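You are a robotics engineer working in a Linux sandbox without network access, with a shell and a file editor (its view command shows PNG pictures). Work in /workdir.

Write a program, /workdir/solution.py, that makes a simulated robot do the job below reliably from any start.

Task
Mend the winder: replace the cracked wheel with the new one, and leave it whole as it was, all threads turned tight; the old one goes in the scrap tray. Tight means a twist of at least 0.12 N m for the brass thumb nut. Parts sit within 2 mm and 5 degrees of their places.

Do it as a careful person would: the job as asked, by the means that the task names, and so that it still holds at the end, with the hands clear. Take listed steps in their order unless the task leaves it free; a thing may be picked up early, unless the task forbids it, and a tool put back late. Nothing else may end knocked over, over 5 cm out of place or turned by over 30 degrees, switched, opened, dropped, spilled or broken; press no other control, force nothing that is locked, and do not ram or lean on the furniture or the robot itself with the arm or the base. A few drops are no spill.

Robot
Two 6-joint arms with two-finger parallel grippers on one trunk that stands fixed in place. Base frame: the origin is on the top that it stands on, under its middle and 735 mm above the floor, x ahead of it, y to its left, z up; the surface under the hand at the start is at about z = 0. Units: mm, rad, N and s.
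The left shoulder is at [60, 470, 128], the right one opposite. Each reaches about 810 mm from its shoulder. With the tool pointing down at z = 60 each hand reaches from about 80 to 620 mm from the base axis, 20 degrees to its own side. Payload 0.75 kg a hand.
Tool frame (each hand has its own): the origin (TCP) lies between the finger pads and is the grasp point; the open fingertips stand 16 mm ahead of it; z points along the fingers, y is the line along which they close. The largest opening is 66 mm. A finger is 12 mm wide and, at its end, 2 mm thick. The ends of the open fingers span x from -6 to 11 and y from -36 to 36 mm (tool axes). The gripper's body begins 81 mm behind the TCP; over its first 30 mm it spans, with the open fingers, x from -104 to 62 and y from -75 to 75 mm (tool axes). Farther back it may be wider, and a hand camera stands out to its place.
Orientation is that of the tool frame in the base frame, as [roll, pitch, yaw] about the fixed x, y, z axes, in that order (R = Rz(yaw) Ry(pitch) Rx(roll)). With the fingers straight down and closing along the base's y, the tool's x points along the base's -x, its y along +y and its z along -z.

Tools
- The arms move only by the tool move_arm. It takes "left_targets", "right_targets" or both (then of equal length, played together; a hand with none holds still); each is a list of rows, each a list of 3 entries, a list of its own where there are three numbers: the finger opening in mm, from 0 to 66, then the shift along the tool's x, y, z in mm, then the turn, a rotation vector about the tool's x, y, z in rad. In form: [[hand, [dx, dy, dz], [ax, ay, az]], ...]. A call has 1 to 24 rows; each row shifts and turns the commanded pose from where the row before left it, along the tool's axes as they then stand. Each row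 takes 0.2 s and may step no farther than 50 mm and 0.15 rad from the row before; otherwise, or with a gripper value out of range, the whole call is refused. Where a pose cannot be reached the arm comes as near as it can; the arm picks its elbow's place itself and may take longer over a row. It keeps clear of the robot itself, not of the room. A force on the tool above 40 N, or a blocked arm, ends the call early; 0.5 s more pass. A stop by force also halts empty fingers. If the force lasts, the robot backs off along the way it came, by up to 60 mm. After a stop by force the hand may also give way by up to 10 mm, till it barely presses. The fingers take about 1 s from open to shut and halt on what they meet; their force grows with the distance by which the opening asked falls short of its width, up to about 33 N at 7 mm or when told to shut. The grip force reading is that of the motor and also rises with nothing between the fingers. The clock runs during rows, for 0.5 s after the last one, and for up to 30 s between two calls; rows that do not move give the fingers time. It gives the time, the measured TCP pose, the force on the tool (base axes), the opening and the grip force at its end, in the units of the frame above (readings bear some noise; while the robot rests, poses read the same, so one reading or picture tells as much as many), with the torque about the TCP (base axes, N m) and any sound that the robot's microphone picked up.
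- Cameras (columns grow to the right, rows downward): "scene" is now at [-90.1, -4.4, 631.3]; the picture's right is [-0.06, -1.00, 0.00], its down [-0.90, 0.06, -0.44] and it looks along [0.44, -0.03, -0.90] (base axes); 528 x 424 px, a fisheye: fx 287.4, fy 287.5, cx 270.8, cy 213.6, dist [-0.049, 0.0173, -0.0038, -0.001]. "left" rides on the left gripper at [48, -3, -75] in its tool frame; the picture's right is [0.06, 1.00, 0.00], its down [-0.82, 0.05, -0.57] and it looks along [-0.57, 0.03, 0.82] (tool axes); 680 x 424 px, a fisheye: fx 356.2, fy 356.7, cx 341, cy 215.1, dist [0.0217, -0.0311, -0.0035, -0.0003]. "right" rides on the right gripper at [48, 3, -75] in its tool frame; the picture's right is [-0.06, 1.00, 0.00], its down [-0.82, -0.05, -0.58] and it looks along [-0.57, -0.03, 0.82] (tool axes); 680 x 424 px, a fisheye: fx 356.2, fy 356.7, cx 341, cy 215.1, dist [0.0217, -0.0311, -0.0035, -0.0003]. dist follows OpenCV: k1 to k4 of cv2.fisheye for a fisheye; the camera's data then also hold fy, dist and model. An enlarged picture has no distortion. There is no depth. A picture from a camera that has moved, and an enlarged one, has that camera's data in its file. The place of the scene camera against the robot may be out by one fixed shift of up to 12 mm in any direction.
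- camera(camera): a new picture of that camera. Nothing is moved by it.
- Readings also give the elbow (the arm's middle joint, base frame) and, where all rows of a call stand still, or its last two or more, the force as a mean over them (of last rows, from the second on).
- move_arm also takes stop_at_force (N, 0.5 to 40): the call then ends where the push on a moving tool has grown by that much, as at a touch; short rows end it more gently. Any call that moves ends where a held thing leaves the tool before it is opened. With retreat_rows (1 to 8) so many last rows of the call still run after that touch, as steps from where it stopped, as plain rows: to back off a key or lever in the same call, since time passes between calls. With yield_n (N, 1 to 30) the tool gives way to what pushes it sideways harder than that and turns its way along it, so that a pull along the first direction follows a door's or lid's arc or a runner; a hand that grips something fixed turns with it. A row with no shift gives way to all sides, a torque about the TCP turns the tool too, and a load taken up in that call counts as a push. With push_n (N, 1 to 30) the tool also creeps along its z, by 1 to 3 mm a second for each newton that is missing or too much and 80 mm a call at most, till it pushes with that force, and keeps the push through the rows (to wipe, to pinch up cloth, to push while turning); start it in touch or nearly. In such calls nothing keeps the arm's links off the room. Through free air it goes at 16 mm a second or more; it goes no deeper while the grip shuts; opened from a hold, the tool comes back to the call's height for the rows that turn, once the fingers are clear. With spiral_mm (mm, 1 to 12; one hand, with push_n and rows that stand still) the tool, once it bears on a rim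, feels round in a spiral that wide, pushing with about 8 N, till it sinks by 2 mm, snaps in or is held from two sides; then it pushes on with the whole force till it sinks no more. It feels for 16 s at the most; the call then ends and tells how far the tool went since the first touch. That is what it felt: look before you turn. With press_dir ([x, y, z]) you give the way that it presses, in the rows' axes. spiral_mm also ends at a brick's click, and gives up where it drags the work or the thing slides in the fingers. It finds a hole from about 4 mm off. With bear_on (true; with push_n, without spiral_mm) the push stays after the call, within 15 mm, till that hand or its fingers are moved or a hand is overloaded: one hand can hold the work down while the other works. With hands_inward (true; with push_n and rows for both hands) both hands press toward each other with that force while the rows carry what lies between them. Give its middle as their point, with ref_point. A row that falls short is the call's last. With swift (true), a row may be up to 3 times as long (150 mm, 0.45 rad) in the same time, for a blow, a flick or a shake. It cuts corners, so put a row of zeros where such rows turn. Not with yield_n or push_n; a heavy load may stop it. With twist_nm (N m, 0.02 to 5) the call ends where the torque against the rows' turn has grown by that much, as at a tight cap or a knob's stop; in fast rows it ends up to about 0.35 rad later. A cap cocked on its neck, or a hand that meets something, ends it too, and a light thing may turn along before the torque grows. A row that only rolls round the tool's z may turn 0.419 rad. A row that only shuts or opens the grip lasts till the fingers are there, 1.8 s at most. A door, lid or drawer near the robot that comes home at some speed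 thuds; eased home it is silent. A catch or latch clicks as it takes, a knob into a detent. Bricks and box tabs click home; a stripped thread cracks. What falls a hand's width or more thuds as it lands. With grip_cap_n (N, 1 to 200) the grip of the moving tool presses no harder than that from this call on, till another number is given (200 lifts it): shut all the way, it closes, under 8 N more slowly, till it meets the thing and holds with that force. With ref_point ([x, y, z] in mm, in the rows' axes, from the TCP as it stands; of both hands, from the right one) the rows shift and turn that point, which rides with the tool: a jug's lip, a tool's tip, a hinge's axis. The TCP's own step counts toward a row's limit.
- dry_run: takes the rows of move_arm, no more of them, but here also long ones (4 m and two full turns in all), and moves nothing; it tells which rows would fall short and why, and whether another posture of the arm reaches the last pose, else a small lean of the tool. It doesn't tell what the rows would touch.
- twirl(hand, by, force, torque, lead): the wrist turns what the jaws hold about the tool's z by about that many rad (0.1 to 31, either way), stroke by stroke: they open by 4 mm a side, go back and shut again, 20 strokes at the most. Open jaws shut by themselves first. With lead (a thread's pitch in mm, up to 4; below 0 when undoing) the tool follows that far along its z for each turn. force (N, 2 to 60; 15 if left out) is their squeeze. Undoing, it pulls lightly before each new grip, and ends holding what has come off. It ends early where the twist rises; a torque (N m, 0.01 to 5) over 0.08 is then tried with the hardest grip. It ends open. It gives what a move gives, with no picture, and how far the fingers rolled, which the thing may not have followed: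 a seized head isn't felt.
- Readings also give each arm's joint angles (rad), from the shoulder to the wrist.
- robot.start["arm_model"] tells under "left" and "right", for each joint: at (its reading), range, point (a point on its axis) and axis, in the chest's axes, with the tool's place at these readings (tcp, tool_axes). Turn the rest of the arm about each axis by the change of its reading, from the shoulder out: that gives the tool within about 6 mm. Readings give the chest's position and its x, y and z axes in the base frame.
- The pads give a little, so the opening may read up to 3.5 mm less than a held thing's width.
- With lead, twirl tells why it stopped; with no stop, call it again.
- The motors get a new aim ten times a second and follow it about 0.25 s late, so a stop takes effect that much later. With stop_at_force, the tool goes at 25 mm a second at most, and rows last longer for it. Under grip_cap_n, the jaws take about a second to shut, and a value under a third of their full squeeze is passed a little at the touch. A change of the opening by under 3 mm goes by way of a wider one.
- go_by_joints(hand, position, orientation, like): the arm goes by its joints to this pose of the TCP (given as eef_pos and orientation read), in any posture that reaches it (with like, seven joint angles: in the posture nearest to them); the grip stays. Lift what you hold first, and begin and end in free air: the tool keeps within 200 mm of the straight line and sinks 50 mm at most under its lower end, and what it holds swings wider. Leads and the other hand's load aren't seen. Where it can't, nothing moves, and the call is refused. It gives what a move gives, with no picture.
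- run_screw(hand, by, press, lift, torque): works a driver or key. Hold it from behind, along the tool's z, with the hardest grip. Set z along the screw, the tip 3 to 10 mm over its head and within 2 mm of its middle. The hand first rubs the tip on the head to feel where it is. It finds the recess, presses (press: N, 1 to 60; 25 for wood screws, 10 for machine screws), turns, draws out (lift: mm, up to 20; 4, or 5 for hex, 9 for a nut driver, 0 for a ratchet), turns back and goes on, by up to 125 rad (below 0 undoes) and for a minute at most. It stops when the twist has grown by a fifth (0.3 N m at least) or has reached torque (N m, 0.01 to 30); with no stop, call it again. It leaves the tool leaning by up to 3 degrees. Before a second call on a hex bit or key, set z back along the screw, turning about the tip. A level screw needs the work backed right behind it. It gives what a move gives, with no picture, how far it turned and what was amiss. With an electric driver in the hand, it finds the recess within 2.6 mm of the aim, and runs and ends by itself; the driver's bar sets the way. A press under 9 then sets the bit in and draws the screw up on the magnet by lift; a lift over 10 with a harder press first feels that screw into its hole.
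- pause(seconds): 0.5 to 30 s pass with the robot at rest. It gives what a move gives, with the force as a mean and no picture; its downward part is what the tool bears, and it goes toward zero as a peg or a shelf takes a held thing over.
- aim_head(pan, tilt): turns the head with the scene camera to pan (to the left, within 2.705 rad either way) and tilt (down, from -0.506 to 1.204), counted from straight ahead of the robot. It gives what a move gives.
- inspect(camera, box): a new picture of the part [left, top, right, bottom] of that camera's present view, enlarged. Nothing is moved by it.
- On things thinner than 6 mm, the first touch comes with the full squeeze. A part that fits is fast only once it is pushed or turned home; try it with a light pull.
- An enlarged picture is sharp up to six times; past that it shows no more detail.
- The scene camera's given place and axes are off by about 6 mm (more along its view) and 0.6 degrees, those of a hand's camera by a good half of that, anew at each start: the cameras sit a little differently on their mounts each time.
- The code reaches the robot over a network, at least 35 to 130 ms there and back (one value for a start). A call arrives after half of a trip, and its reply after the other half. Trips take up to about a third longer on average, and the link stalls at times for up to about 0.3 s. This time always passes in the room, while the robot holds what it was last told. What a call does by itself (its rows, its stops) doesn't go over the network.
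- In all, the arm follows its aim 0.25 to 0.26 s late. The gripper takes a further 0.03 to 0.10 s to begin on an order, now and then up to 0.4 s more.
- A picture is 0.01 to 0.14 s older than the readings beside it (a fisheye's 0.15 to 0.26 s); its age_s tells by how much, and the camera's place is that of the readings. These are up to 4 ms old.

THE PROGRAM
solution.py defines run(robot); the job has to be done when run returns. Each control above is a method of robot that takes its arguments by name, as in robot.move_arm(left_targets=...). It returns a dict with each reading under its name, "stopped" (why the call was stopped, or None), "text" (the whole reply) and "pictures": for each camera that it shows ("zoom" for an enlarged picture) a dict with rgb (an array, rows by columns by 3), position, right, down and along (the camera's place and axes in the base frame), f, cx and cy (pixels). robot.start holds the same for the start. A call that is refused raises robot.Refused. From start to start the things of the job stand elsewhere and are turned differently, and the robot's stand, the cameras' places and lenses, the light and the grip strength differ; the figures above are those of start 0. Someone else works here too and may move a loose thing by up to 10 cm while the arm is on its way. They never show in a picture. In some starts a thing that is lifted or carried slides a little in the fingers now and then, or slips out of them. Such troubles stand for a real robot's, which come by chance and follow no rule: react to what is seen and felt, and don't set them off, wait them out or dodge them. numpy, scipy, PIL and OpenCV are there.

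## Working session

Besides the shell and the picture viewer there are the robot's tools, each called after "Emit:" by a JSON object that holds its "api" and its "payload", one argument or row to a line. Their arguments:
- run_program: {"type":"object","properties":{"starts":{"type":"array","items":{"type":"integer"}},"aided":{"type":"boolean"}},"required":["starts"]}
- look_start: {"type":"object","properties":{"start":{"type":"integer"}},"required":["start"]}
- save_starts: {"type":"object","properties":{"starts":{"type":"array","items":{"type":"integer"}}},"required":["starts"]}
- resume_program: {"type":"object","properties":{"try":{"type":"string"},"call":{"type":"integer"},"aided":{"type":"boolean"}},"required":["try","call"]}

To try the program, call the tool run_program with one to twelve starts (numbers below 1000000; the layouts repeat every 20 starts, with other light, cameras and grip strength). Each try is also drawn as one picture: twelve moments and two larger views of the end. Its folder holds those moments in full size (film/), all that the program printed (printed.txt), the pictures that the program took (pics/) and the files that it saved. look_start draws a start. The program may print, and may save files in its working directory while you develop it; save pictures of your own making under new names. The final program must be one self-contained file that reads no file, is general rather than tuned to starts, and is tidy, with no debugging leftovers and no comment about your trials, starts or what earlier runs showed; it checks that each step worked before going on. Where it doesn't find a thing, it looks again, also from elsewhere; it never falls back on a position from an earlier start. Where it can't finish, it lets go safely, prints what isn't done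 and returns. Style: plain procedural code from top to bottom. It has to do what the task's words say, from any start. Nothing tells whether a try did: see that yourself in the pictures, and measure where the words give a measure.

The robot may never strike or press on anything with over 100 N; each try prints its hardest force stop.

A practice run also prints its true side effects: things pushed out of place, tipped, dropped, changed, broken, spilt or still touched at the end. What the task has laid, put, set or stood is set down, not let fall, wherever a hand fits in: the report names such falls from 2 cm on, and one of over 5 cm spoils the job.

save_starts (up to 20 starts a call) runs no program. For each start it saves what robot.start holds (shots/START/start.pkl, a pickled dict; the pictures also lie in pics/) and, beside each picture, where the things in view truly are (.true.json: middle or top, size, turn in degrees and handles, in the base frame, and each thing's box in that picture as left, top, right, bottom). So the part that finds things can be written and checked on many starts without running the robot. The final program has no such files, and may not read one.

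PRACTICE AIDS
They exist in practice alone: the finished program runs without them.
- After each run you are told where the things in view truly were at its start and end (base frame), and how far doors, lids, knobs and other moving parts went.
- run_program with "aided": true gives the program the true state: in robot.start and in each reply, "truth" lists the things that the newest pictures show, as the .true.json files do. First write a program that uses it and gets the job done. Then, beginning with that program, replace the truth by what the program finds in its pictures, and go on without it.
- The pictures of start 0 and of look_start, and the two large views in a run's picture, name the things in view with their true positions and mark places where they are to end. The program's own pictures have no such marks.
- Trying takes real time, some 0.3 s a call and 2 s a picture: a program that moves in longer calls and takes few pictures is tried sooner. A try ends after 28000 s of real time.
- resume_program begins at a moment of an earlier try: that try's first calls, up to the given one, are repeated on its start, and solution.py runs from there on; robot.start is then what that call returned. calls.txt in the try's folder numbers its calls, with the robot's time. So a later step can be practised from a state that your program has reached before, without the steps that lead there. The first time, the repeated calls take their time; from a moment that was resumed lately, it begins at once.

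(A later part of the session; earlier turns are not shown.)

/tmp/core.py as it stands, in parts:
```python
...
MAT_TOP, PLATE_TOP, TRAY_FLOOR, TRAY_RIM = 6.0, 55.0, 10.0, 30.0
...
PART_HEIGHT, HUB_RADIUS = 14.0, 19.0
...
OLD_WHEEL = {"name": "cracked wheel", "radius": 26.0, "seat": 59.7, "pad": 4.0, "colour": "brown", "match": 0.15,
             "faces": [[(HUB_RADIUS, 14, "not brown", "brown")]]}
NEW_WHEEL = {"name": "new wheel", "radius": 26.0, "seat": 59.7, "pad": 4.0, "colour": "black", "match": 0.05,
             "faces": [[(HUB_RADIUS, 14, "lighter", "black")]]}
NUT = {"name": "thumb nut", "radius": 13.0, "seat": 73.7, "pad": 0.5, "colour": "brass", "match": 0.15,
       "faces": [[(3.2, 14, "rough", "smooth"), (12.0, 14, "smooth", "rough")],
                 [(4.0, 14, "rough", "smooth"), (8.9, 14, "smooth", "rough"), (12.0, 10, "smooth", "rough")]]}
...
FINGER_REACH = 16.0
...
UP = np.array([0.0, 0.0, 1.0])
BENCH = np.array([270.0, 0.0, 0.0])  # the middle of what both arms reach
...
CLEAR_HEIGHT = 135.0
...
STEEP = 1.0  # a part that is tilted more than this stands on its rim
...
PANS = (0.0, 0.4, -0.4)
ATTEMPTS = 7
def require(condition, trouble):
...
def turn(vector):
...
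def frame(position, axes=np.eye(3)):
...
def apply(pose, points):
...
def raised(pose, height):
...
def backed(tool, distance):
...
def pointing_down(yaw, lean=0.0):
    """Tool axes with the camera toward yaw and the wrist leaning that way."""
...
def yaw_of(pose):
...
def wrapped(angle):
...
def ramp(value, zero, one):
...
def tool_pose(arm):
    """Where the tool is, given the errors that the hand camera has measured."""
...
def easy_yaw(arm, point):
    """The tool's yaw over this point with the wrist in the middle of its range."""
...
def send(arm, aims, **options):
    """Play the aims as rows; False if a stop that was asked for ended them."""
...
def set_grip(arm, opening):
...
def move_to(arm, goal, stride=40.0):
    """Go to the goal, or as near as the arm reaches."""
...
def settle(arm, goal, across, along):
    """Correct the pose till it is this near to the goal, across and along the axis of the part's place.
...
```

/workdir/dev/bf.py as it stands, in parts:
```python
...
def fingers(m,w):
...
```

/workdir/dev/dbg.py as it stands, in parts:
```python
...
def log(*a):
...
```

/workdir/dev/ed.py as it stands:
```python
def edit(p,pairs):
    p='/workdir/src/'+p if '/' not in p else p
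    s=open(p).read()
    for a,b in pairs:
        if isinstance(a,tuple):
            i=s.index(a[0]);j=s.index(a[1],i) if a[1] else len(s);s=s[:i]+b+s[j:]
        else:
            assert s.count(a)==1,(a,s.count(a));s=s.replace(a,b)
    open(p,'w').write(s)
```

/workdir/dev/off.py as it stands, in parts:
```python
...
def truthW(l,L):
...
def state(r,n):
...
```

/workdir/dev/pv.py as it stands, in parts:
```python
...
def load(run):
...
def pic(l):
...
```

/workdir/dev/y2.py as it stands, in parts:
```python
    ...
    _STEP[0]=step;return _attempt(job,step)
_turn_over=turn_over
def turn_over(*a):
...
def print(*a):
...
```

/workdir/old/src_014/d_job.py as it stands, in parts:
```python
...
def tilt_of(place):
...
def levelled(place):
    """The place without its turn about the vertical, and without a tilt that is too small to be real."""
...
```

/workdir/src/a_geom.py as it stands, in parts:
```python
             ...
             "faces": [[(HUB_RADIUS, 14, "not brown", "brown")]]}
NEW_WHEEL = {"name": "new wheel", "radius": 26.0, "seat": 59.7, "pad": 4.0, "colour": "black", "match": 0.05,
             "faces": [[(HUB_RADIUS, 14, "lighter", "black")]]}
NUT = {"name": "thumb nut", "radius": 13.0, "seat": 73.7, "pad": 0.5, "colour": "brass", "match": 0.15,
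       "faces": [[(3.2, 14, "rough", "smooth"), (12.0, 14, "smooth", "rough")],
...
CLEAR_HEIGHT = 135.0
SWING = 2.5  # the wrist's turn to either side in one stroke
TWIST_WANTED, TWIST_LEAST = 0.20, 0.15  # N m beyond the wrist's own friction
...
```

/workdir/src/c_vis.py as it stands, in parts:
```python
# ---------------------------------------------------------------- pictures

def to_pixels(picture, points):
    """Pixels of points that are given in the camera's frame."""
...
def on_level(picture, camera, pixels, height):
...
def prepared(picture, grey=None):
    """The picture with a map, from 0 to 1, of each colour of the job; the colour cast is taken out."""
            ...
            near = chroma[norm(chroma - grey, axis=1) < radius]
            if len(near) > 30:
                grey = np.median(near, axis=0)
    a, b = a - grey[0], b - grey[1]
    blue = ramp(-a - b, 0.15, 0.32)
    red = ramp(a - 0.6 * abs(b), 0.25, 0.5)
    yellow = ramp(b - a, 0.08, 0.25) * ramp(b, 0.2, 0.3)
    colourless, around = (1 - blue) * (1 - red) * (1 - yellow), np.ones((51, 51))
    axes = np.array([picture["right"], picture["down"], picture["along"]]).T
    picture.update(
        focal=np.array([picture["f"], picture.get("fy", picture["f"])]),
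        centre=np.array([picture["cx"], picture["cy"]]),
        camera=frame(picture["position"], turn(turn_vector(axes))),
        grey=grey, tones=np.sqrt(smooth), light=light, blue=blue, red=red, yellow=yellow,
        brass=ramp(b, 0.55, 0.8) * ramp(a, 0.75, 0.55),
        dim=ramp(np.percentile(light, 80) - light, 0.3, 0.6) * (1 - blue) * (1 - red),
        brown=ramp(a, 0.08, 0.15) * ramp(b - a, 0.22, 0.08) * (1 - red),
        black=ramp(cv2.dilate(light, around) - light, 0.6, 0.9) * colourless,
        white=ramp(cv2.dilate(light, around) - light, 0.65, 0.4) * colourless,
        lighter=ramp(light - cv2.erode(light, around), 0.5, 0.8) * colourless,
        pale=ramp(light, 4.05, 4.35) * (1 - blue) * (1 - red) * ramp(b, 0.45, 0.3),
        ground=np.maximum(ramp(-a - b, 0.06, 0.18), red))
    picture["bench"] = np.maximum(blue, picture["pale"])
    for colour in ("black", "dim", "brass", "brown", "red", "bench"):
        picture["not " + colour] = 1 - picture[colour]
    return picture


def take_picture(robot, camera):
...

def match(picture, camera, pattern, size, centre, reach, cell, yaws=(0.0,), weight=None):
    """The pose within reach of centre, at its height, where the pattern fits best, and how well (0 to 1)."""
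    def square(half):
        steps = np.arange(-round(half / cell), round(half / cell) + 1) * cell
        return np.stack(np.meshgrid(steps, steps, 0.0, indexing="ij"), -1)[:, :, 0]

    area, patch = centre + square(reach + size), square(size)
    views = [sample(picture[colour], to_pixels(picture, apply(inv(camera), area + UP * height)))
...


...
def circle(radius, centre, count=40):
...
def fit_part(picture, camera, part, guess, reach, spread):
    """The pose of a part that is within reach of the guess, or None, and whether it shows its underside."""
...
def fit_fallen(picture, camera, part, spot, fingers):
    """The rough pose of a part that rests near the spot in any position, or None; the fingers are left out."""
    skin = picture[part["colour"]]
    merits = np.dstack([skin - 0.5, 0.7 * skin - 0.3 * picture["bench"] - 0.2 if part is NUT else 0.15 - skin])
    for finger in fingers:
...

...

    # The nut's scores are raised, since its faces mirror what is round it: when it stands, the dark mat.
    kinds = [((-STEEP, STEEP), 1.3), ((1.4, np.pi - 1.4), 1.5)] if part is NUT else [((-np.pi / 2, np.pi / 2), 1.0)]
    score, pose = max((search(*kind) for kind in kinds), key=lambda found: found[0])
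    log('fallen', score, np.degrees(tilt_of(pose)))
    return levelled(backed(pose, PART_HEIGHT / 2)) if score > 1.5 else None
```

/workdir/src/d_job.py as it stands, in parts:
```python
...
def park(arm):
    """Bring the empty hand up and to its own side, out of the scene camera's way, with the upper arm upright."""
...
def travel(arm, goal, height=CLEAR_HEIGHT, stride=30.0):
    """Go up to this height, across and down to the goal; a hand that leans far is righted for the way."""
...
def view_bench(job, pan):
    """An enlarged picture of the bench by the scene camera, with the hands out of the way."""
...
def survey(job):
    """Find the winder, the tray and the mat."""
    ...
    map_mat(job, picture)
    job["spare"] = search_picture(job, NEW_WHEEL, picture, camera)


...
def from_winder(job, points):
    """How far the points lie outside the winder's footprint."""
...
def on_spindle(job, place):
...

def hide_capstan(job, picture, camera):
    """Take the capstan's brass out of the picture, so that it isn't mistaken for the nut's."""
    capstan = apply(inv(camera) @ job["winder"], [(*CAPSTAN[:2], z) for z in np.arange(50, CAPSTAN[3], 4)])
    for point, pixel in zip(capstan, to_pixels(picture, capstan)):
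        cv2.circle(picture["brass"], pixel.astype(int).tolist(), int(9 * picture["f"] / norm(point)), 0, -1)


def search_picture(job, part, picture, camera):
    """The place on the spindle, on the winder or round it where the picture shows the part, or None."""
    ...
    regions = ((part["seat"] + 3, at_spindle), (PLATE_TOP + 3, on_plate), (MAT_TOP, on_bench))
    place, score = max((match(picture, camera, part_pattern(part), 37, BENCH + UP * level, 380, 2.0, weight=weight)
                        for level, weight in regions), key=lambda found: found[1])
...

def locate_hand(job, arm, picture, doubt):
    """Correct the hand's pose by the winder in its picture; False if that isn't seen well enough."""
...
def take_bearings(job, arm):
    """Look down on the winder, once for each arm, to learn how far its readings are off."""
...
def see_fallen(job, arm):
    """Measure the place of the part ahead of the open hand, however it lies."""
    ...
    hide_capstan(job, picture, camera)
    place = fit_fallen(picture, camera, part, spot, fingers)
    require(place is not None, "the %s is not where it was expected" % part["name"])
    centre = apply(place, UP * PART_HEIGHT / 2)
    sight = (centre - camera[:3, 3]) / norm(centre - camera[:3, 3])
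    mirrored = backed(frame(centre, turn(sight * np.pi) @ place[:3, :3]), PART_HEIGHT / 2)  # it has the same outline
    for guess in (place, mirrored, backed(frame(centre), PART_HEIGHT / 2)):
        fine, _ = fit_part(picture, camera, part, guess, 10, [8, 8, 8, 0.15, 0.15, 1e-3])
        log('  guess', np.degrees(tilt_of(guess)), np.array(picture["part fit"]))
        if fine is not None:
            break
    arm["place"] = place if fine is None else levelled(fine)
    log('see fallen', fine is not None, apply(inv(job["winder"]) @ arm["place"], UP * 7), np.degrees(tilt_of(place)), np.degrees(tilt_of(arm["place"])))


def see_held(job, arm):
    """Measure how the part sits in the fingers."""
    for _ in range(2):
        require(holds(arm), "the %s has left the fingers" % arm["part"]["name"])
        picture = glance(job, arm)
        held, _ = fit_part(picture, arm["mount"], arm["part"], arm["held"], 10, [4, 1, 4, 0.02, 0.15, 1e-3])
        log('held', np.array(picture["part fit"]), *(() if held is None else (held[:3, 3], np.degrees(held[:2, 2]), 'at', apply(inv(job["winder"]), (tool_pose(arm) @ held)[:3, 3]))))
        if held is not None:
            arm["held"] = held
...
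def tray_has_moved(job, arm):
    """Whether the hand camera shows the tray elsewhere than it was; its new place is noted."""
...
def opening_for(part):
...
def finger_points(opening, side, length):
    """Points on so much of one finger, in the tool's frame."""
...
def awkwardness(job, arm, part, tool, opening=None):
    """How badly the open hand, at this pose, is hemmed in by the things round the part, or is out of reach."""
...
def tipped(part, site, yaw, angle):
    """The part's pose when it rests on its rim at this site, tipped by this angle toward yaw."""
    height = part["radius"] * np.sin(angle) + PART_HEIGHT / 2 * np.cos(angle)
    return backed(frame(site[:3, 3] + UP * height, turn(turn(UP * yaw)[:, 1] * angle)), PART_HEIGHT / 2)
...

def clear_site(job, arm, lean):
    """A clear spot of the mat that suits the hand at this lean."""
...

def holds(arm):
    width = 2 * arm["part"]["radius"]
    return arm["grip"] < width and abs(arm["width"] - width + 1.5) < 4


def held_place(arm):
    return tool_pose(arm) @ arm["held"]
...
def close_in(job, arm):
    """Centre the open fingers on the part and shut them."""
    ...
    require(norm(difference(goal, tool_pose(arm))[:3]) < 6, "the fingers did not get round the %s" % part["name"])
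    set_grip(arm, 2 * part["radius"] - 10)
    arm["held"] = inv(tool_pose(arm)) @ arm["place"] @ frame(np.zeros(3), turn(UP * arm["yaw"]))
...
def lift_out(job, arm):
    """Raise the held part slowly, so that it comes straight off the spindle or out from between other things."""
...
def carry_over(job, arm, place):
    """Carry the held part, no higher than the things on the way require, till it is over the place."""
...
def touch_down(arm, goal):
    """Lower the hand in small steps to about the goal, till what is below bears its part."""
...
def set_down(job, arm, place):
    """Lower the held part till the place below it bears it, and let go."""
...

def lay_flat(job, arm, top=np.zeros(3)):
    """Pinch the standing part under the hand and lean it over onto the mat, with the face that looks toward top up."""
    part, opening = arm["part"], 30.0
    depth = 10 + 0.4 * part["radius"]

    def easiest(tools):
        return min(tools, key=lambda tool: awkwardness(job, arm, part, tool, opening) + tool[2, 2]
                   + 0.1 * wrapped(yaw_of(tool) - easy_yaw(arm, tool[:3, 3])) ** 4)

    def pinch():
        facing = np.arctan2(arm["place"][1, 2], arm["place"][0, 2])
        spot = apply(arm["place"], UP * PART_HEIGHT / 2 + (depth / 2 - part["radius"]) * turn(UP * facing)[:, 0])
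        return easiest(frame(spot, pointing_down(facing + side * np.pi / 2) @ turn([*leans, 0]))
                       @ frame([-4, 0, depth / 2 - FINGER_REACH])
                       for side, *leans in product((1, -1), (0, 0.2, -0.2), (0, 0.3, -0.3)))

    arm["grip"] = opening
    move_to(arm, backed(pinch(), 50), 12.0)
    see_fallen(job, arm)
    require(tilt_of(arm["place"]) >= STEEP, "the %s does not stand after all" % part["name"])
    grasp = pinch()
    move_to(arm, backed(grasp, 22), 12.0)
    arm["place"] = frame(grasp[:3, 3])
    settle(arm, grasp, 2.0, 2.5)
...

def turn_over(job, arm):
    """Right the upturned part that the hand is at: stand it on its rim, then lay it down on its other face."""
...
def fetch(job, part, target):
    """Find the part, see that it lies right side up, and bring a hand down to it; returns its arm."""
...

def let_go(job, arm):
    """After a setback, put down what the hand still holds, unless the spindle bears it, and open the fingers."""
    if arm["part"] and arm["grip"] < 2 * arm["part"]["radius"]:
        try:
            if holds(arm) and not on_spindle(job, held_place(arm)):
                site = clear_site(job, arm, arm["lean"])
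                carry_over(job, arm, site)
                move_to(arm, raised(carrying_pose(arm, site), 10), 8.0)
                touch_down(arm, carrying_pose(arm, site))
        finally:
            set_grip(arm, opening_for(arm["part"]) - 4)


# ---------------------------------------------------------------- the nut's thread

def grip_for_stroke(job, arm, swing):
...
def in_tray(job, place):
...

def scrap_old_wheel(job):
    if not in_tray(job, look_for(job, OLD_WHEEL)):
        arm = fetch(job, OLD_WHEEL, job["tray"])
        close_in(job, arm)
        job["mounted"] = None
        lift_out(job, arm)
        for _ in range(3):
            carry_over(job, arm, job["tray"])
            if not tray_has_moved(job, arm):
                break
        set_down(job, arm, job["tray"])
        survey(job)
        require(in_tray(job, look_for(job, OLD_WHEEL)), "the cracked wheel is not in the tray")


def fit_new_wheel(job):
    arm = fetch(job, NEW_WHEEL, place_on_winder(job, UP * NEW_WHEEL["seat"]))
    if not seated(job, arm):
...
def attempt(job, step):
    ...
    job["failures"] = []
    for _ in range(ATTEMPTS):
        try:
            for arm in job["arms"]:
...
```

```bash
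cd /workdir && python - <<'E'
import sys;sys.path.insert(0,'dev')
from ed import edit
edit('c_vis.py',[
('''    axes = np.array([picture["right"]''','''    bright, brightest_near = np.percentile(light, 80), cv2.dilate(light, around)
    axes = np.array([picture["right"]'''),
("dim=ramp(np.percentile(light, 80) - light,","dim=ramp(bright - light,"),
("black=ramp(cv2.dilate(light, around) - light,","black=ramp(np.maximum(brightest_near, bright) - light,"),
("white=ramp(cv2.dilate(light, around) - light,","white=ramp(brightest_near - light,"),
('''    skin = picture[part["colour"]]
''','''    skin = np.maximum(picture["brass"], 0.8 * picture["yellow"]) if part is NUT else picture[part["colour"]]
'''),
('''def match(picture''','''def standing_pattern(part):
    def pattern(x, y):
        colour, radius = part["colour"], part["radius"]
        return [*((colour, 1.7 * radius, (abs(x / radius - end) < 0.3) & (abs(y) < 5)) for end in (-0.35, 0.35)),
                *(("not " + colour, radius, np.hypot(x - end, y) < 6) for end in (-radius - 12, radius + 12)),
                *(("not " + colour, 1.7 * radius, np.hypot(x, y - side) < 6) for side in (-18, 18))]
    return pattern


def match(picture'''),
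])
edit('d_job.py',[
('''    job["spare"] = search_picture(job, NEW_WHEEL, picture, camera)
''','''    spare, score = search_picture(job, NEW_WHEEL, picture, camera)
    job["spare"] = spare if score > NEW_WHEEL["match"] else None
'''),
('''    for point, pixel in zip(capstan, to_pixels(picture, capstan)):
        cv2.circle(picture["brass"], pixel''','''    for (point, pixel), colour in product(zip(capstan, to_pixels(picture, capstan)), ("brass", "yellow")):
        cv2.circle(picture[colour], pixel'''),
(('def search_picture(','    hide_capstan'),'''def search_picture(job, part, picture, camera, pattern=part_pattern, yaws=(0.0,)):
    """The place on the spindle, on the winder or round it that looks most like the part, and its score."""
'''),
(('    place, score = max((match(picture','def locate_hand'),'''    place, score = max((match(picture, camera, pattern(part), 44, BENCH + UP * level, 380, 2.0, yaws, weight)
                        for level, weight in regions), key=lambda found: found[1])
    log('search', part["name"], len(yaws), score, place[:3, 3])
    return levelled(place), score


def views_of_bench(job):
    """Pictures with their cameras: that of the last survey, then with the head turned, then by the hands."""
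    for pan in PANS:
        picture = view_bench(job, pan) if pan else job["bench"]
        yield picture, picture["camera"]
    for arm in job["arms"]:
        take_bearings(job, arm)
        x, y = job["winder"][:2, 3] * [1, arm["sign"]]
        for ahead, aside in ((x, y + 50), (job["mat_end"] - 20, 90), (320, 230), (170, 120)):
            point = np.array([ahead, aside * arm["sign"], 210])
            travel(arm, frame(point, pointing_down(easy_yaw(arm, point))))
            send(arm, [arm["aim"]])
            yield take_picture(job["robot"], arm["side"]), tool_pose(arm) @ arm["mount"]
        park(arm)


def look_for(job, part):
    """Roughly where the part is: in the first view that shows it lying, or else where it is best seen standing."""
    standing = [(None, 0.3)]
    for picture, camera in views_of_bench(job):
        place, score = search_picture(job, part, picture, camera)
        if score > part["match"]:
            break
        standing.append(search_picture(job, part, picture, camera, standing_pattern, np.arange(0, np.pi, 0.32)))
    else:
        place, _ = max(standing, key=lambda found: found[1])
    for arm in job["arms"]:
        park(arm)
    require(place is not None, "the %s was not found" % part["name"])
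    return place


'''),
(('''    place = fit_fallen(picture, camera, part, spot, fingers)
''','def see_held'),'''    place = fit_fallen(picture, camera, part, spot, fingers)
    centre = apply(arm["place"] if place is None else place, UP * PART_HEIGHT / 2)
    level = PLATE_TOP if from_winder(job, centre) < 4 else MAT_TOP
    if level != spot[2]:  # at the winder's edge, a far view can mistake the one level for the other
        spot = on_level(picture, camera, to_pixels(picture, apply(inv(camera), centre)), level)
        place = fit_fallen(picture, camera, part, spot, fingers)
    require(place is not None, "the %s is not where it was expected" % part["name"])
    arm["place"] = place
    if tilt_of(place) < STEEP:
        centre = apply(place, UP * PART_HEIGHT / 2)
        sight = (centre - camera[:3, 3]) / norm(centre - camera[:3, 3])
        for axes in (place[:3, :3], turn(sight * np.pi) @ place[:3, :3], np.eye(3)):  # these have much the same outline
            guess = backed(frame(centre, axes), PART_HEIGHT / 2)
            fine, _ = fit_part(picture, camera, part, guess, 10, [8, 8, 8, 0.15, 0.15, 1e-3])
            log('  guess', np.degrees(tilt_of(guess)), np.array(picture["part fit"]))
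            if fine is not None:
                arm["place"] = levelled(fine)
                break
    log('see fallen', arm["place"] is not place, apply(inv(job["winder"]) @ arm["place"], UP * 7), np.degrees(tilt_of(place)), np.degrees(tilt_of(arm["place"])))


'''),
("PART_HEIGHT / 2 * np.cos(angle)","PART_HEIGHT / 2 * abs(np.cos(angle))"),
('''def clear_site(''','''def effort(job, arm, tool, width):
    """What it costs to hold the part, by this width, with the hand at this pose."""
    swing = wrapped(yaw_of(tool) - easy_yaw(arm, tool[:3, 3]))
    return awkwardness(job, arm, arm["part"], tool, width + 14) + tool[2, 2] + 0.1 * swing ** 4


def plan_top_grasp(job, arm):
    """The best grasp from above of a standing part, by its faces or across its rim: tool pose and width."""
    place, radius, options = arm["place"], arm["part"]["radius"], []
    facing = np.arctan2(place[1, 2], place[0, 2])
    for quarter, *leans in product(range(4), (0, 0.2, -0.2), (0, 0.3, -0.3)):
        rise, width = (radius - 10, PART_HEIGHT) if quarter % 2 else (0, 2 * radius)
        spot = apply(place, UP * PART_HEIGHT / 2 - rise * turn(UP * facing)[:, 0])
        axes = pointing_down(facing + quarter * np.pi / 2) @ turn([*leans, 0])
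        options.append((frame(spot, axes) @ frame([-4, 0, 8 - FINGER_REACH]), width))
    return min(options, key=lambda option: effort(job, arm, *option))


def plan_laying(job, arm, grasp, width, top):
    """The best tool pose at which the part in this grasp leans far over on the mat, its face toward top up."""
    held, options = inv(grasp) @ arm["place"], []
    axis = held[:3, 2] * ([0, 1, 0] if width == PART_HEIGHT else [1, 0, 1])
    hinge = np.sign(np.cross(UP, axis))
    for site, swing, lean in product(job["clearing"], np.linspace(-1.5, 1.5, 7), (0.72, -0.72)):
        if lean * (arm["place"][:3, 2] @ top) >= 0:
            centre = apply(tipped(arm["part"], site, 0, np.pi / 2 - lean), UP * PART_HEIGHT / 2)
            axes = pointing_down(easy_yaw(arm, centre) + swing) @ turn(hinge * (lean + np.arcsin(axis[2])))
            options.append(frame(centre, axes) @ frame(apply(held, UP * PART_HEIGHT / 2) * [-1, 0, -1]))
    return min(options, key=lambda tool: effort(job, arm, tool, width))


def clear_site('''),
(('def lay_flat(','def turn_over'),'''def lay_flat(job, arm, top=np.zeros(3)):
    """Take the standing part under the hand and lean it over onto the mat, with the face that looks toward top up."""
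    part = arm["part"]
    move_to(arm, backed(plan_top_grasp(job, arm)[0], 55), 12.0)
    see_fallen(job, arm)
    require(tilt_of(arm["place"]) >= STEEP, "the %s does not stand after all" % part["name"])
    grasp, width = plan_top_grasp(job, arm)
    goal = plan_laying(job, arm, grasp, width, top)
    log('lay', width, effort(job, arm, grasp, width), effort(job, arm, goal, width), goal[:3, 3])
    arm.update(grip=width + 14, place=frame(grasp[:3, 3]))
    move_to(arm, backed(grasp, 15 + width / 2), 12.0)
    settle(arm, grasp, 2.0, 2.5)
    set_grip(arm, width - 12)
    require(abs(arm["width"] - width + 1) < 6, "the fingers missed the %s" % part["name"])
    move_to(arm, raised(grasp, 15), 5.0)
    travel(arm, raised(goal, 22), CLEAR_HEIGHT + part["radius"], 18.0)
    move_to(arm, raised(goal, 10), 4.0)
    touch_down(arm, goal)
    set_grip(arm, width + 9)
    move_to(arm, backed(tool_pose(arm), 35), 5.0)


'''),
(('def scrap_old_wheel(','def fit_new_wheel'),'''def scrap_old_wheel(job):
    if job["setbacks"] > 3 and in_tray(job, look_for(job, OLD_WHEEL)):
        return print("The cracked wheel has slipped into the tray and could not be laid straight.")
    arm = fetch(job, OLD_WHEEL, job["tray"])
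    close_in(job, arm)
    job["mounted"] = None
    lift_out(job, arm)
    for _ in range(3):
        carry_over(job, arm, job["tray"])
        if not tray_has_moved(job, arm):
            break
    set_down(job, arm, job["tray"])
    survey(job)
    require(in_tray(job, look_for(job, OLD_WHEEL)), "the cracked wheel is not in the tray")


'''),
("    for _ in range(ATTEMPTS):\n        try:","    for job[\"setbacks\"] in range(ATTEMPTS):\n        try:"),
])
E
cat > /tmp/t32.py <<'E'
import sys,re;sys.path[:0]=['/workdir/dev','/tmp']
from off import *
LOG=[];core.log=lambda *a:LOG.append(a)
for r,a,b,part in(('020_start116',654,695,NEW_WHEEL),('020_start118',189,228,OLD_WHEEL)):
    L=load(r);st=state(r,b+5)
    for n,l in L.items():
        if a<n<=b and (l['zoom']==(l['cam']=='scene')):
            p=prepared(pic(l));W,T=truthW(l,L);t0=time.time()
            pl,s=search_picture(st,part,p,p['camera']);pl2,s2=search_picture(st,part,p,p['camera'],standing_pattern,np.arange(0,np.pi,.32))
            c=T[part['name']]['centre'];print(n,l['cam'],'%.2f'%s,(pl[:3,3]-c).round(),'%.2f'%s2,(pl2[:3,3]-c).round(),'%.1f'%(time.time()-t0))
for r,ns,part in(('020_start116',(512,514,548,582,653),NEW_WHEEL),('020_start111',(233,245,257),NUT),('020_start106',(216,221,238),NUT),('019_start38',(165,),NUT),('018_start31',(160,),NUT),('019_start24',(762,),NUT)):
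    L=load(r)
    for n in ns:
        l=L[n];st=state(r,n);p=prepared(pic(l));W,T=truthW(l,L);t=[v for k,v in T.items() if part['name'] in k][0];c=np.array(t['centre'])
        mount=[a for a in st['arms'] if a['side']==l['cam']][0]['mount']
        hand=[apply(inv(mount),finger_points(l['read'][l['cam']+'_gripper_width'],s,55)) for s in(1,-1)]
        pose=fit_fallen(p,p['camera'],part,np.array([*c[:2],55 if c[2]>55 else 6]),hand);print(r,n,t['tilt'],np.round(LOG[-1][1:],2),pose is not None and (apply(pose,UP*7)-c).round())
E
python /tmp/t32.py
```

```text
661 scene 0.04 [  83. -354.  -26.] 0.65 [  3.  -4. -26.] 1.5
664 scene 0.02 [  83. -354.  -26.] 0.68 [ 179. -206.   26.] 1.4
667 scene 0.02 [ 271. -138.  -26.] 0.61 [  5.  -4. -26.] 1.7
670 left 0.16 [  97. -240.   26.] 0.27 [ 125. -148.   26.] 1.4
673 left 0.17 [ 145. -326.  -26.] 0.33 [ 137. -148.   31.] 1.7
676 left 0.16 [  11. -264.  -26.] 0.40 [231. -94. -26.] 1.5
679 left 0.09 [-185. -258.  -26.] 0.48 [  57. -300.  -26.] 1.7
684 right 0.05 [ 291. -206.  -26.] 0.35 [ 291. -312.  -26.] 1.7
687 right 0.04 [ 159. -156.   26.] 0.48 [ 33. -20. -26.] 1.3
690 right 0.06 [ 285. -484.  -26.] 0.50 [ 25. -30. -26.] 1.4
693 right 0.16 [  85. -270.  -26.] 0.64 [ 13.   8. -26.] 1.6
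196 scene 0.02 [-72. 154.  26.] 0.76 [-26.   6.  26.] 1.2
199 scene 0.02 [-70. 152.  26.] 0.81 [-28.   8.  26.] 1.4
202 scene 0.03 [-74. 134.  26.] 0.72 [-28.   6.  26.] 1.2
205 left 0.01 [-58. 144.  26.] 0.75 [-6. 40. 26.] 1.3
208 left 0.03 [-54. 164.  26.] 0.23 [30. 70. 26.] 1.3
211 left 0.02 [-44. 166.  26.] 0.09 [ 54. -26. -26.] 1.1
214 left 0.01 [-78. 144.  26.] 0.61 [-16.  68.  26.] 1.2
219 right 0.01 [-78. 136.  26.] 0.64 [ 12.   4. -26.] 1.3
222 right 0.01 [-60. 122.  26.] 0.01 [ 24. 124.  26.] 1.2
225 right 0.15 [  8.  -4. -26.] 0.60 [  4.  -8. -26.] 1.3
020_start116 512 90 [ 2.41 89.8 ] [-1.  2. -2.]
020_start116 514 90 [ 1.61 89.8 ] [-2. -3.  7.]
020_start116 548 90 [ 1.63 89.55] [ 3. -3.  3.]
020_start116 582 90 [ 1.91 89.62] [ 5.  6. -2.]
020_start116 653 90 [ 1.87 86.78] [ 2. -0.  0.]
020_start111 233 90 [ 3.35 82.14] [-3. -3. -2.]
020_start111 245 90 [ 2.75 94.94] [-4. -2. -2.]
020_start111 257 90 [ 3.51 80.34] [-4. -3. -2.]
020_start106 216 90 [ 4.31 81.99] [-6. -4. -2.]
020_start106 221 90 [ 3.53 89.68] [-3.  2. -3.]
020_start106 238 90 [ 3.54 87.47] [-2.  1. -3.]
019_start38 165 34 [ 5.25 99.57] [ 25. -32.  29.]
018_start31 160 90 [ 5.33 99.7 ] [  1. -24.  26.]
019_start24 762 90 [ 5.27 98.75] [ -6. -10.  -2.]
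```

```bash
cd /workdir && python - <<'E'
import sys;sys.path.insert(0,'dev')
from ed import edit
edit('c_vis.py',[
("black=ramp(np.maximum(brightest_near, bright) - light, 0.6, 0.9) * colourless,","black=ramp(brightest_near - light, 0.6, 0.9) * colourless,\n        dark=ramp(np.maximum(brightest_near, bright) - light, 0.5, 0.85) * colourless,"),
('np.maximum(picture["brass"], 0.8 * picture["yellow"]) if part is NUT else picture[part["colour"]]','picture[part["colour"]]'),
('''        dim=ramp''','''        gold=ramp(b + 0.3 * ramp(smooth[..., 0], 160, 230), 0.5, 0.75) * ramp(a, 0.75, 0.55) * yellow,
        dim=ramp'''),
('("black", "dim", "brass", "brown", "red", "bench")','("black", "dark", "dim", "brass", "gold", "brown", "red", "bench")'),
("if score > 1.5 else None","if score > 1.2 else None"),
("[((-STEEP, STEEP), 1.3), ((1.4, np.pi - 1.4), 1.5)]","[((-STEEP, STEEP), 1.0), ((1.4, np.pi - 1.4), 1.17)]"),
("    # The nut's scores are raised, since its faces mirror what is round it: when it stands, the dark mat.\n","    # A standing nut needs some favour: its face mirrors the dark mat.\n"),
])
edit('a_geom.py',[('"colour": "black"','"colour": "dark"'),('"colour": "brass"','"colour": "gold"')])
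edit('d_job.py',[('("brass", "yellow")','("brass", "gold")'),
(('def look_for(','def locate_hand'),'''def look_for(job, part):
    """Roughly where the part is: in the first view that shows it lying, or else where most views show it standing."""
    sightings = []
    for picture, camera in views_of_bench(job):
        place, score = search_picture(job, part, picture, camera)
        if score > part["match"]:
            break
        sightings.append(search_picture(job, part, picture, camera, standing_pattern, np.arange(0, np.pi, 0.32)))
    else:
        votes = [sum(score * ramp(norm(other - place), 80, 0) for other, score in sightings) for place, _ in sightings]
        require(max(votes) > 0.6, "the %s was not found" % part["name"])
        place = sightings[np.argmax(votes)][0]
    for arm in job["arms"]:
        park(arm)
    return place


''')])
E
python /tmp/t32.py; python /tmp/t22.py | cut -c1-50 | sed 's/  */ /g; s/ |.*//' | paste - - 
```

```text
661 scene 0.01 [-201. -230.  -26.] 0.63 [  3.  -4. -26.] 1.6
664 scene 0.01 [-201. -216.  -26.] 0.67 [  5.  -4. -26.] 1.4
667 scene 0.01 [-257. -240.  -26.] 0.62 [  45. -342.  -26.] 1.3
670 left 0.02 [  95. -232.   26.] 0.32 [ 125. -148.   26.] 1.4
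673 left 0.03 [ 155. -418.  -26.] 0.28 [291. -88. -26.] 1.4
676 left 0.02 [277.  30. -26.] 0.37 [ 229. -166.  -26.] 1.5
679 left 0.03 [-219. -306.  -26.] 0.58 [  63. -302.  -26.] 1.5
684 right 0.03 [ 291. -230.  -26.] 0.38 [ 291. -312.  -26.] 1.5
687 right 0.04 [  9.   6. -26.] 0.48 [ 33. -20. -26.] 1.2
690 right 0.06 [  7.  14. -26.] 0.51 [ 25. -30. -26.] 1.2
693 right 0.02 [-231. -130.  -26.] 0.63 [ 13.   8. -26.] 1.2
196 scene 0.02 [-72. 154.  26.] 0.76 [-26.   6.  26.] 1.2
199 scene 0.02 [-70. 152.  26.] 0.81 [-28.   8.  26.] 1.0
202 scene 0.03 [-74. 134.  26.] 0.72 [-28.   6.  26.] 1.0
205 left 0.01 [-58. 128.  26.] 0.75 [-6. 40. 26.] 1.0
208 left 0.04 [-36. 146.  26.] 0.23 [30. 70. 26.] 1.5
211 left 0.02 [-42. 166.  26.] 0.09 [ 54. -26. -26.] 1.5
214 left 0.02 [-58. 126.  26.] 0.61 [-16.  68.  26.] 1.5
219 right 0.01 [-50. 132.  26.] 0.64 [ 12.   4. -26.] 1.5
222 right 0.02 [-60. 122.  26.] 0.01 [ 24. 124.  26.] 1.4
225 right 0.15 [  8.  -4. -26.] 0.60 [  4.  -8. -26.] 1.6
020_start116 512 90 [ 2.41 89.53] [-2.  2. -2.]
020_start116 514 90 [ 1.72 85.84] [ 1. -3.  2.]
020_start116 548 90 [ 1.71 88.86] [ 2. -4.  5.]
020_start116 582 90 [ 1.77 89.19] [8. 6. 8.]
020_start116 653 90 [ 1.74 86.22] [ 1. -4.  4.]
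020_start111 233 90 [ 1.84 98.52] [-3. -2. -2.]
020_start111 245 90 [ 1.33 85.61] [-3. -2. -2.]
020_start111 257 90 [ 1.76 99.69] [-4. -2. -2.]
020_start106 216 90 [ 3.01 80.26] [-6. -3. -2.]
020_start106 221 90 [ 2.81 90.33] [-4.  2. -3.]
020_start106 238 90 [ 2.84 90.01] [-3.  2. -3.]
019_start38 165 34 [5.41 2.17] [ 6.  3. -5.]
018_start31 160 90 [ 3.55 86.07] [-6.  1. -2.]
019_start24 762 90 [ 2.09 99.73] [ -6. -10.  -2.]
0 cra 33 est 37 [1. 0. 2.] 3.72 -0.46	1 new 33 est 38 [-3. -1. 9.] 3.04 1.72
2 new 33 est 38 [-4. 0. 11.] 3.10 1.23	3 new 33 est 37 [-0. 0. 6.] 3.31 1.30
4 cra 31 est 33 [-1. 1. 1.] 3.57 -0.46	5 new 30 est 20 [-1. 0. 4.] 3.32 2.00
6 new 26 est 15 [-2. -0. 5.] 3.38 2.05	7 cra 33 est 36 [ 7. -10. 3.] 3.69 -0.46
8 cra 32 est 17 [-1. 0. 3.] 3.64 -0.13	9 new 20 est 25 [ 7. -2. 3.] 3.16 1.38
10 new 19 est 23 [ 7. -2. 3.] 3.22 1.52	11 cra 43 est 48 [-1. -1. 1.] 3.74 -0.46
12 thu 90 est 100 [ 8. -13. -2.] 2.78 -0.86	13 cra 138 est 48 [ 3. -18. 4.] 3.60 0.00
14 new 45 est 49 [0. 2. 8.] 3.27 0.29	15 new 90 est 89 [-4. 5. 17.] 2.03 0.68
16 thu 90 est 80 [ 8. -13. -2.] 3.02 -0.86	17 new 25 est 29 [ 1. -1. 2.] 3.37 1.69
18 thu 35 est 42 [ 1. -1. 0.] 4.95 -0.88	19 cra 50 est 50 [-0. 1. -1.] 3.32 -0.47
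20 new 24 est 23 [-3. 4. 11.] 3.45 1.09	21 cra 22 est 37 [-2. 2. 3.] 1.67 -0.45
22 thu 90 est 85 [-5. 1. -2.] 3.52 -0.87	23 new 40 est 44 [ 0. 15. 2.] 2.87 1.67
24 new 31 est 30 [10. -6. -1.] 3.11 1.21	25 thu 90 est 80 [-13. -4. -2.] 3.25 -0.86
26 thu 90 est 84 [-11. -8. -2.] 3.13 -1.62	27 new 24 est 11 [4. 3. 9.] 3.36 0.94
28 new 90 est 90 [0. 2. 2.] 2.49 0.45	29 thu 90 est 100 [ -6. -10. -2.] 2.09 -0.87
30 cra 140 est 40 [-1. 0. 1.] 3.47 0.00	31 thu 22 est 11 [-21. -7. 2.] 4.45 -0.86
```

```bash
cd /workdir && python - <<'E'
import sys;sys.path.insert(0,'dev')
from ed import edit
edit('c_vis.py',[("b + 0.3 * ramp(smooth[..., 0], 160, 230)","b + 0.4 * ramp(smooth[..., 0], 150, 230)")])
edit('d_job.py',[
("(radius - 10, PART_HEIGHT) if quarter","(radius - 10, PART_HEIGHT - 1) if quarter"),
(('def plan_laying(','    hinge ='),'''def plan_laying(job, arm, width, top):
    """The best tool pose at which the part, held standing, leans far over on the mat, its face toward top up."""
    held, options = arm["held"], []
    axis = held[:3, 2] * ([0, 1, 0] if width < PART_HEIGHT else [1, 0, 1])
'''),
('''    goal = plan_laying(job, arm, grasp, width, top)
''','''    arm["held"] = inv(grasp) @ arm["place"]
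    goal = plan_laying(job, arm, width, top)
'''),
('''    set_grip(arm, width - 12)
    require(abs(arm["width"] - width + 1) < 6,''','''    set_grip(arm, width - SQUEEZE)
    require(holds(arm),'''),
('set_grip(arm, 2 * part["radius"] - 10)','set_grip(arm, 2 * part["radius"] - SQUEEZE)'),
(('def holds(','def held_place'),'''def holds(arm):
    return arm["grip"] < 2 * arm["part"]["radius"] and -5.5 < arm["width"] - arm["grip"] - SQUEEZE < 2.5


'''),
(('def let_go(','# -------------------------------------------------------------'),'''def let_go(job, arm):
    """After a setback, put down what the hand still holds, unless the spindle bears it, and open the fingers."""
    part = arm["part"]
    if part and arm["grip"] < 2 * part["radius"]:
        try:
            if holds(arm) and not on_spindle(job, held_place(arm)):
                rest = tipped(part, clear_site(job, arm, 0.0), 0, tilt_of(held_place(arm)))
                goal = frame(apply(rest - held_place(arm), UP * PART_HEIGHT / 2)) @ tool_pose(arm)
                travel(arm, raised(goal, 10), CLEAR_HEIGHT + part["radius"], 18.0)
                touch_down(arm, goal)
        finally:
            set_grip(arm, opening_for(part) - 4)


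'''),
])
edit('a_geom.py',[("SWING = 2.5","SQUEEZE = 10.0  # the fingers are told to shut by this much more than a part's width\nSWING = 2.5")])
E
cat > /tmp/t33.py <<'E'
import sys,re;sys.path[:0]=['/workdir/dev','/tmp']
from off import *
st=state('020_start118',300);st['failures']=[]
for part,c in((OLD_WHEEL,[98,13,6]),(NEW_WHEEL,[-140,-60,6]),(NUT,[-140,-60,6]),(NUT,[-88,0,6]),(NUT,[-43,-29,55])):
  for arm in st['arms']:
    W=st['winder'];arm['part']=part;arm['place']=tipped(part,frame(apply(W,c)),yaw_of(W),1.5);t0=time.time()
    g,w=plan_top_grasp(st,arm);arm['held']=inv(g)@arm['place'];out=[]
    for top in(W[:3,0],-W[:3,0]):
        G=plan_laying(st,arm,w,top);P=G@arm['held'];out+=['%.2f'%effort(st,arm,G,w),'tilt %.0f'%np.degrees(tilt_of(P)),apply(P,UP*7).round()]
    print(part['name'][:3],arm['side'],w,'%.2f'%effort(st,arm,g,w),apply(arm['held'],UP*7).round(),*out,'%.1f'%(time.time()-t0))
E
python /tmp/t33.py; sed -i 's/^_turn_over=turn_over/_lf=lay_flat\ndef lay_flat(*a):\n    k=_ARMED[0];_ARMED[0]=False\n    try: _lf(*a)\n    finally: _ARMED[0]=k\n_turn_over=turn_over/' dev/y2.py; dev/mk.sh dev/y2.py
```

```text
cra left 52.0 8.00 [ 4. -0.  8.] -0.58 tilt 49 [240. 160.  30.] -0.88 tilt 131 [280. 160.  30.] 0.5
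cra right 52.0 0.18 [ 4. -0.  8.] -0.93 tilt 49 [340. -40.  30.] -0.46 tilt 131 [ 160. -220.   30.] 0.5
new left 52.0 -0.78 [4. 0. 8.] -0.79 tilt 49 [360. -40.  30.] -0.70 tilt 131 [280. 160.  30.] 0.5
new right 52.0 -0.78 [ 4. -0.  8.] -0.71 tilt 49 [ 160. -240.   30.] -0.70 tilt 131 [280. 160.  30.] 0.5
thu left 26.0 -0.74 [4. 0. 8.] -0.58 tilt 49 [320.  60.  20.] -0.88 tilt 131 [280. 160.  20.] 0.4
thu right 13.0 -0.78 [ 4. -0. 11.] -0.09 tilt 45 [ 160. -180.   21.] -0.09 tilt 127 [260. 120.  20.] 0.4
thu left 26.0 -0.04 [4. 0. 8.] -0.58 tilt 49 [320.  60.  20.] -0.88 tilt 131 [280. 160.  20.] 0.4
thu right 26.0 0.43 [ 4. -0.  8.] 15.03 tilt 49 [ 160. -240.   20.] -0.88 tilt 131 [240. 160.  20.] 0.4
thu left 13.0 -0.24 [ 5.  0. 11.] -0.09 tilt 45 [200.  80.  21.] -0.09 tilt 127 [260.  80.  20.] 0.4
thu right 13.0 -0.80 [ 4. -0. 11.] -0.09 tilt 45 [ 160. -180.   21.] -0.09 tilt 127 [260. 120.  20.] 0.4
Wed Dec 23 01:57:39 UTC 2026
```

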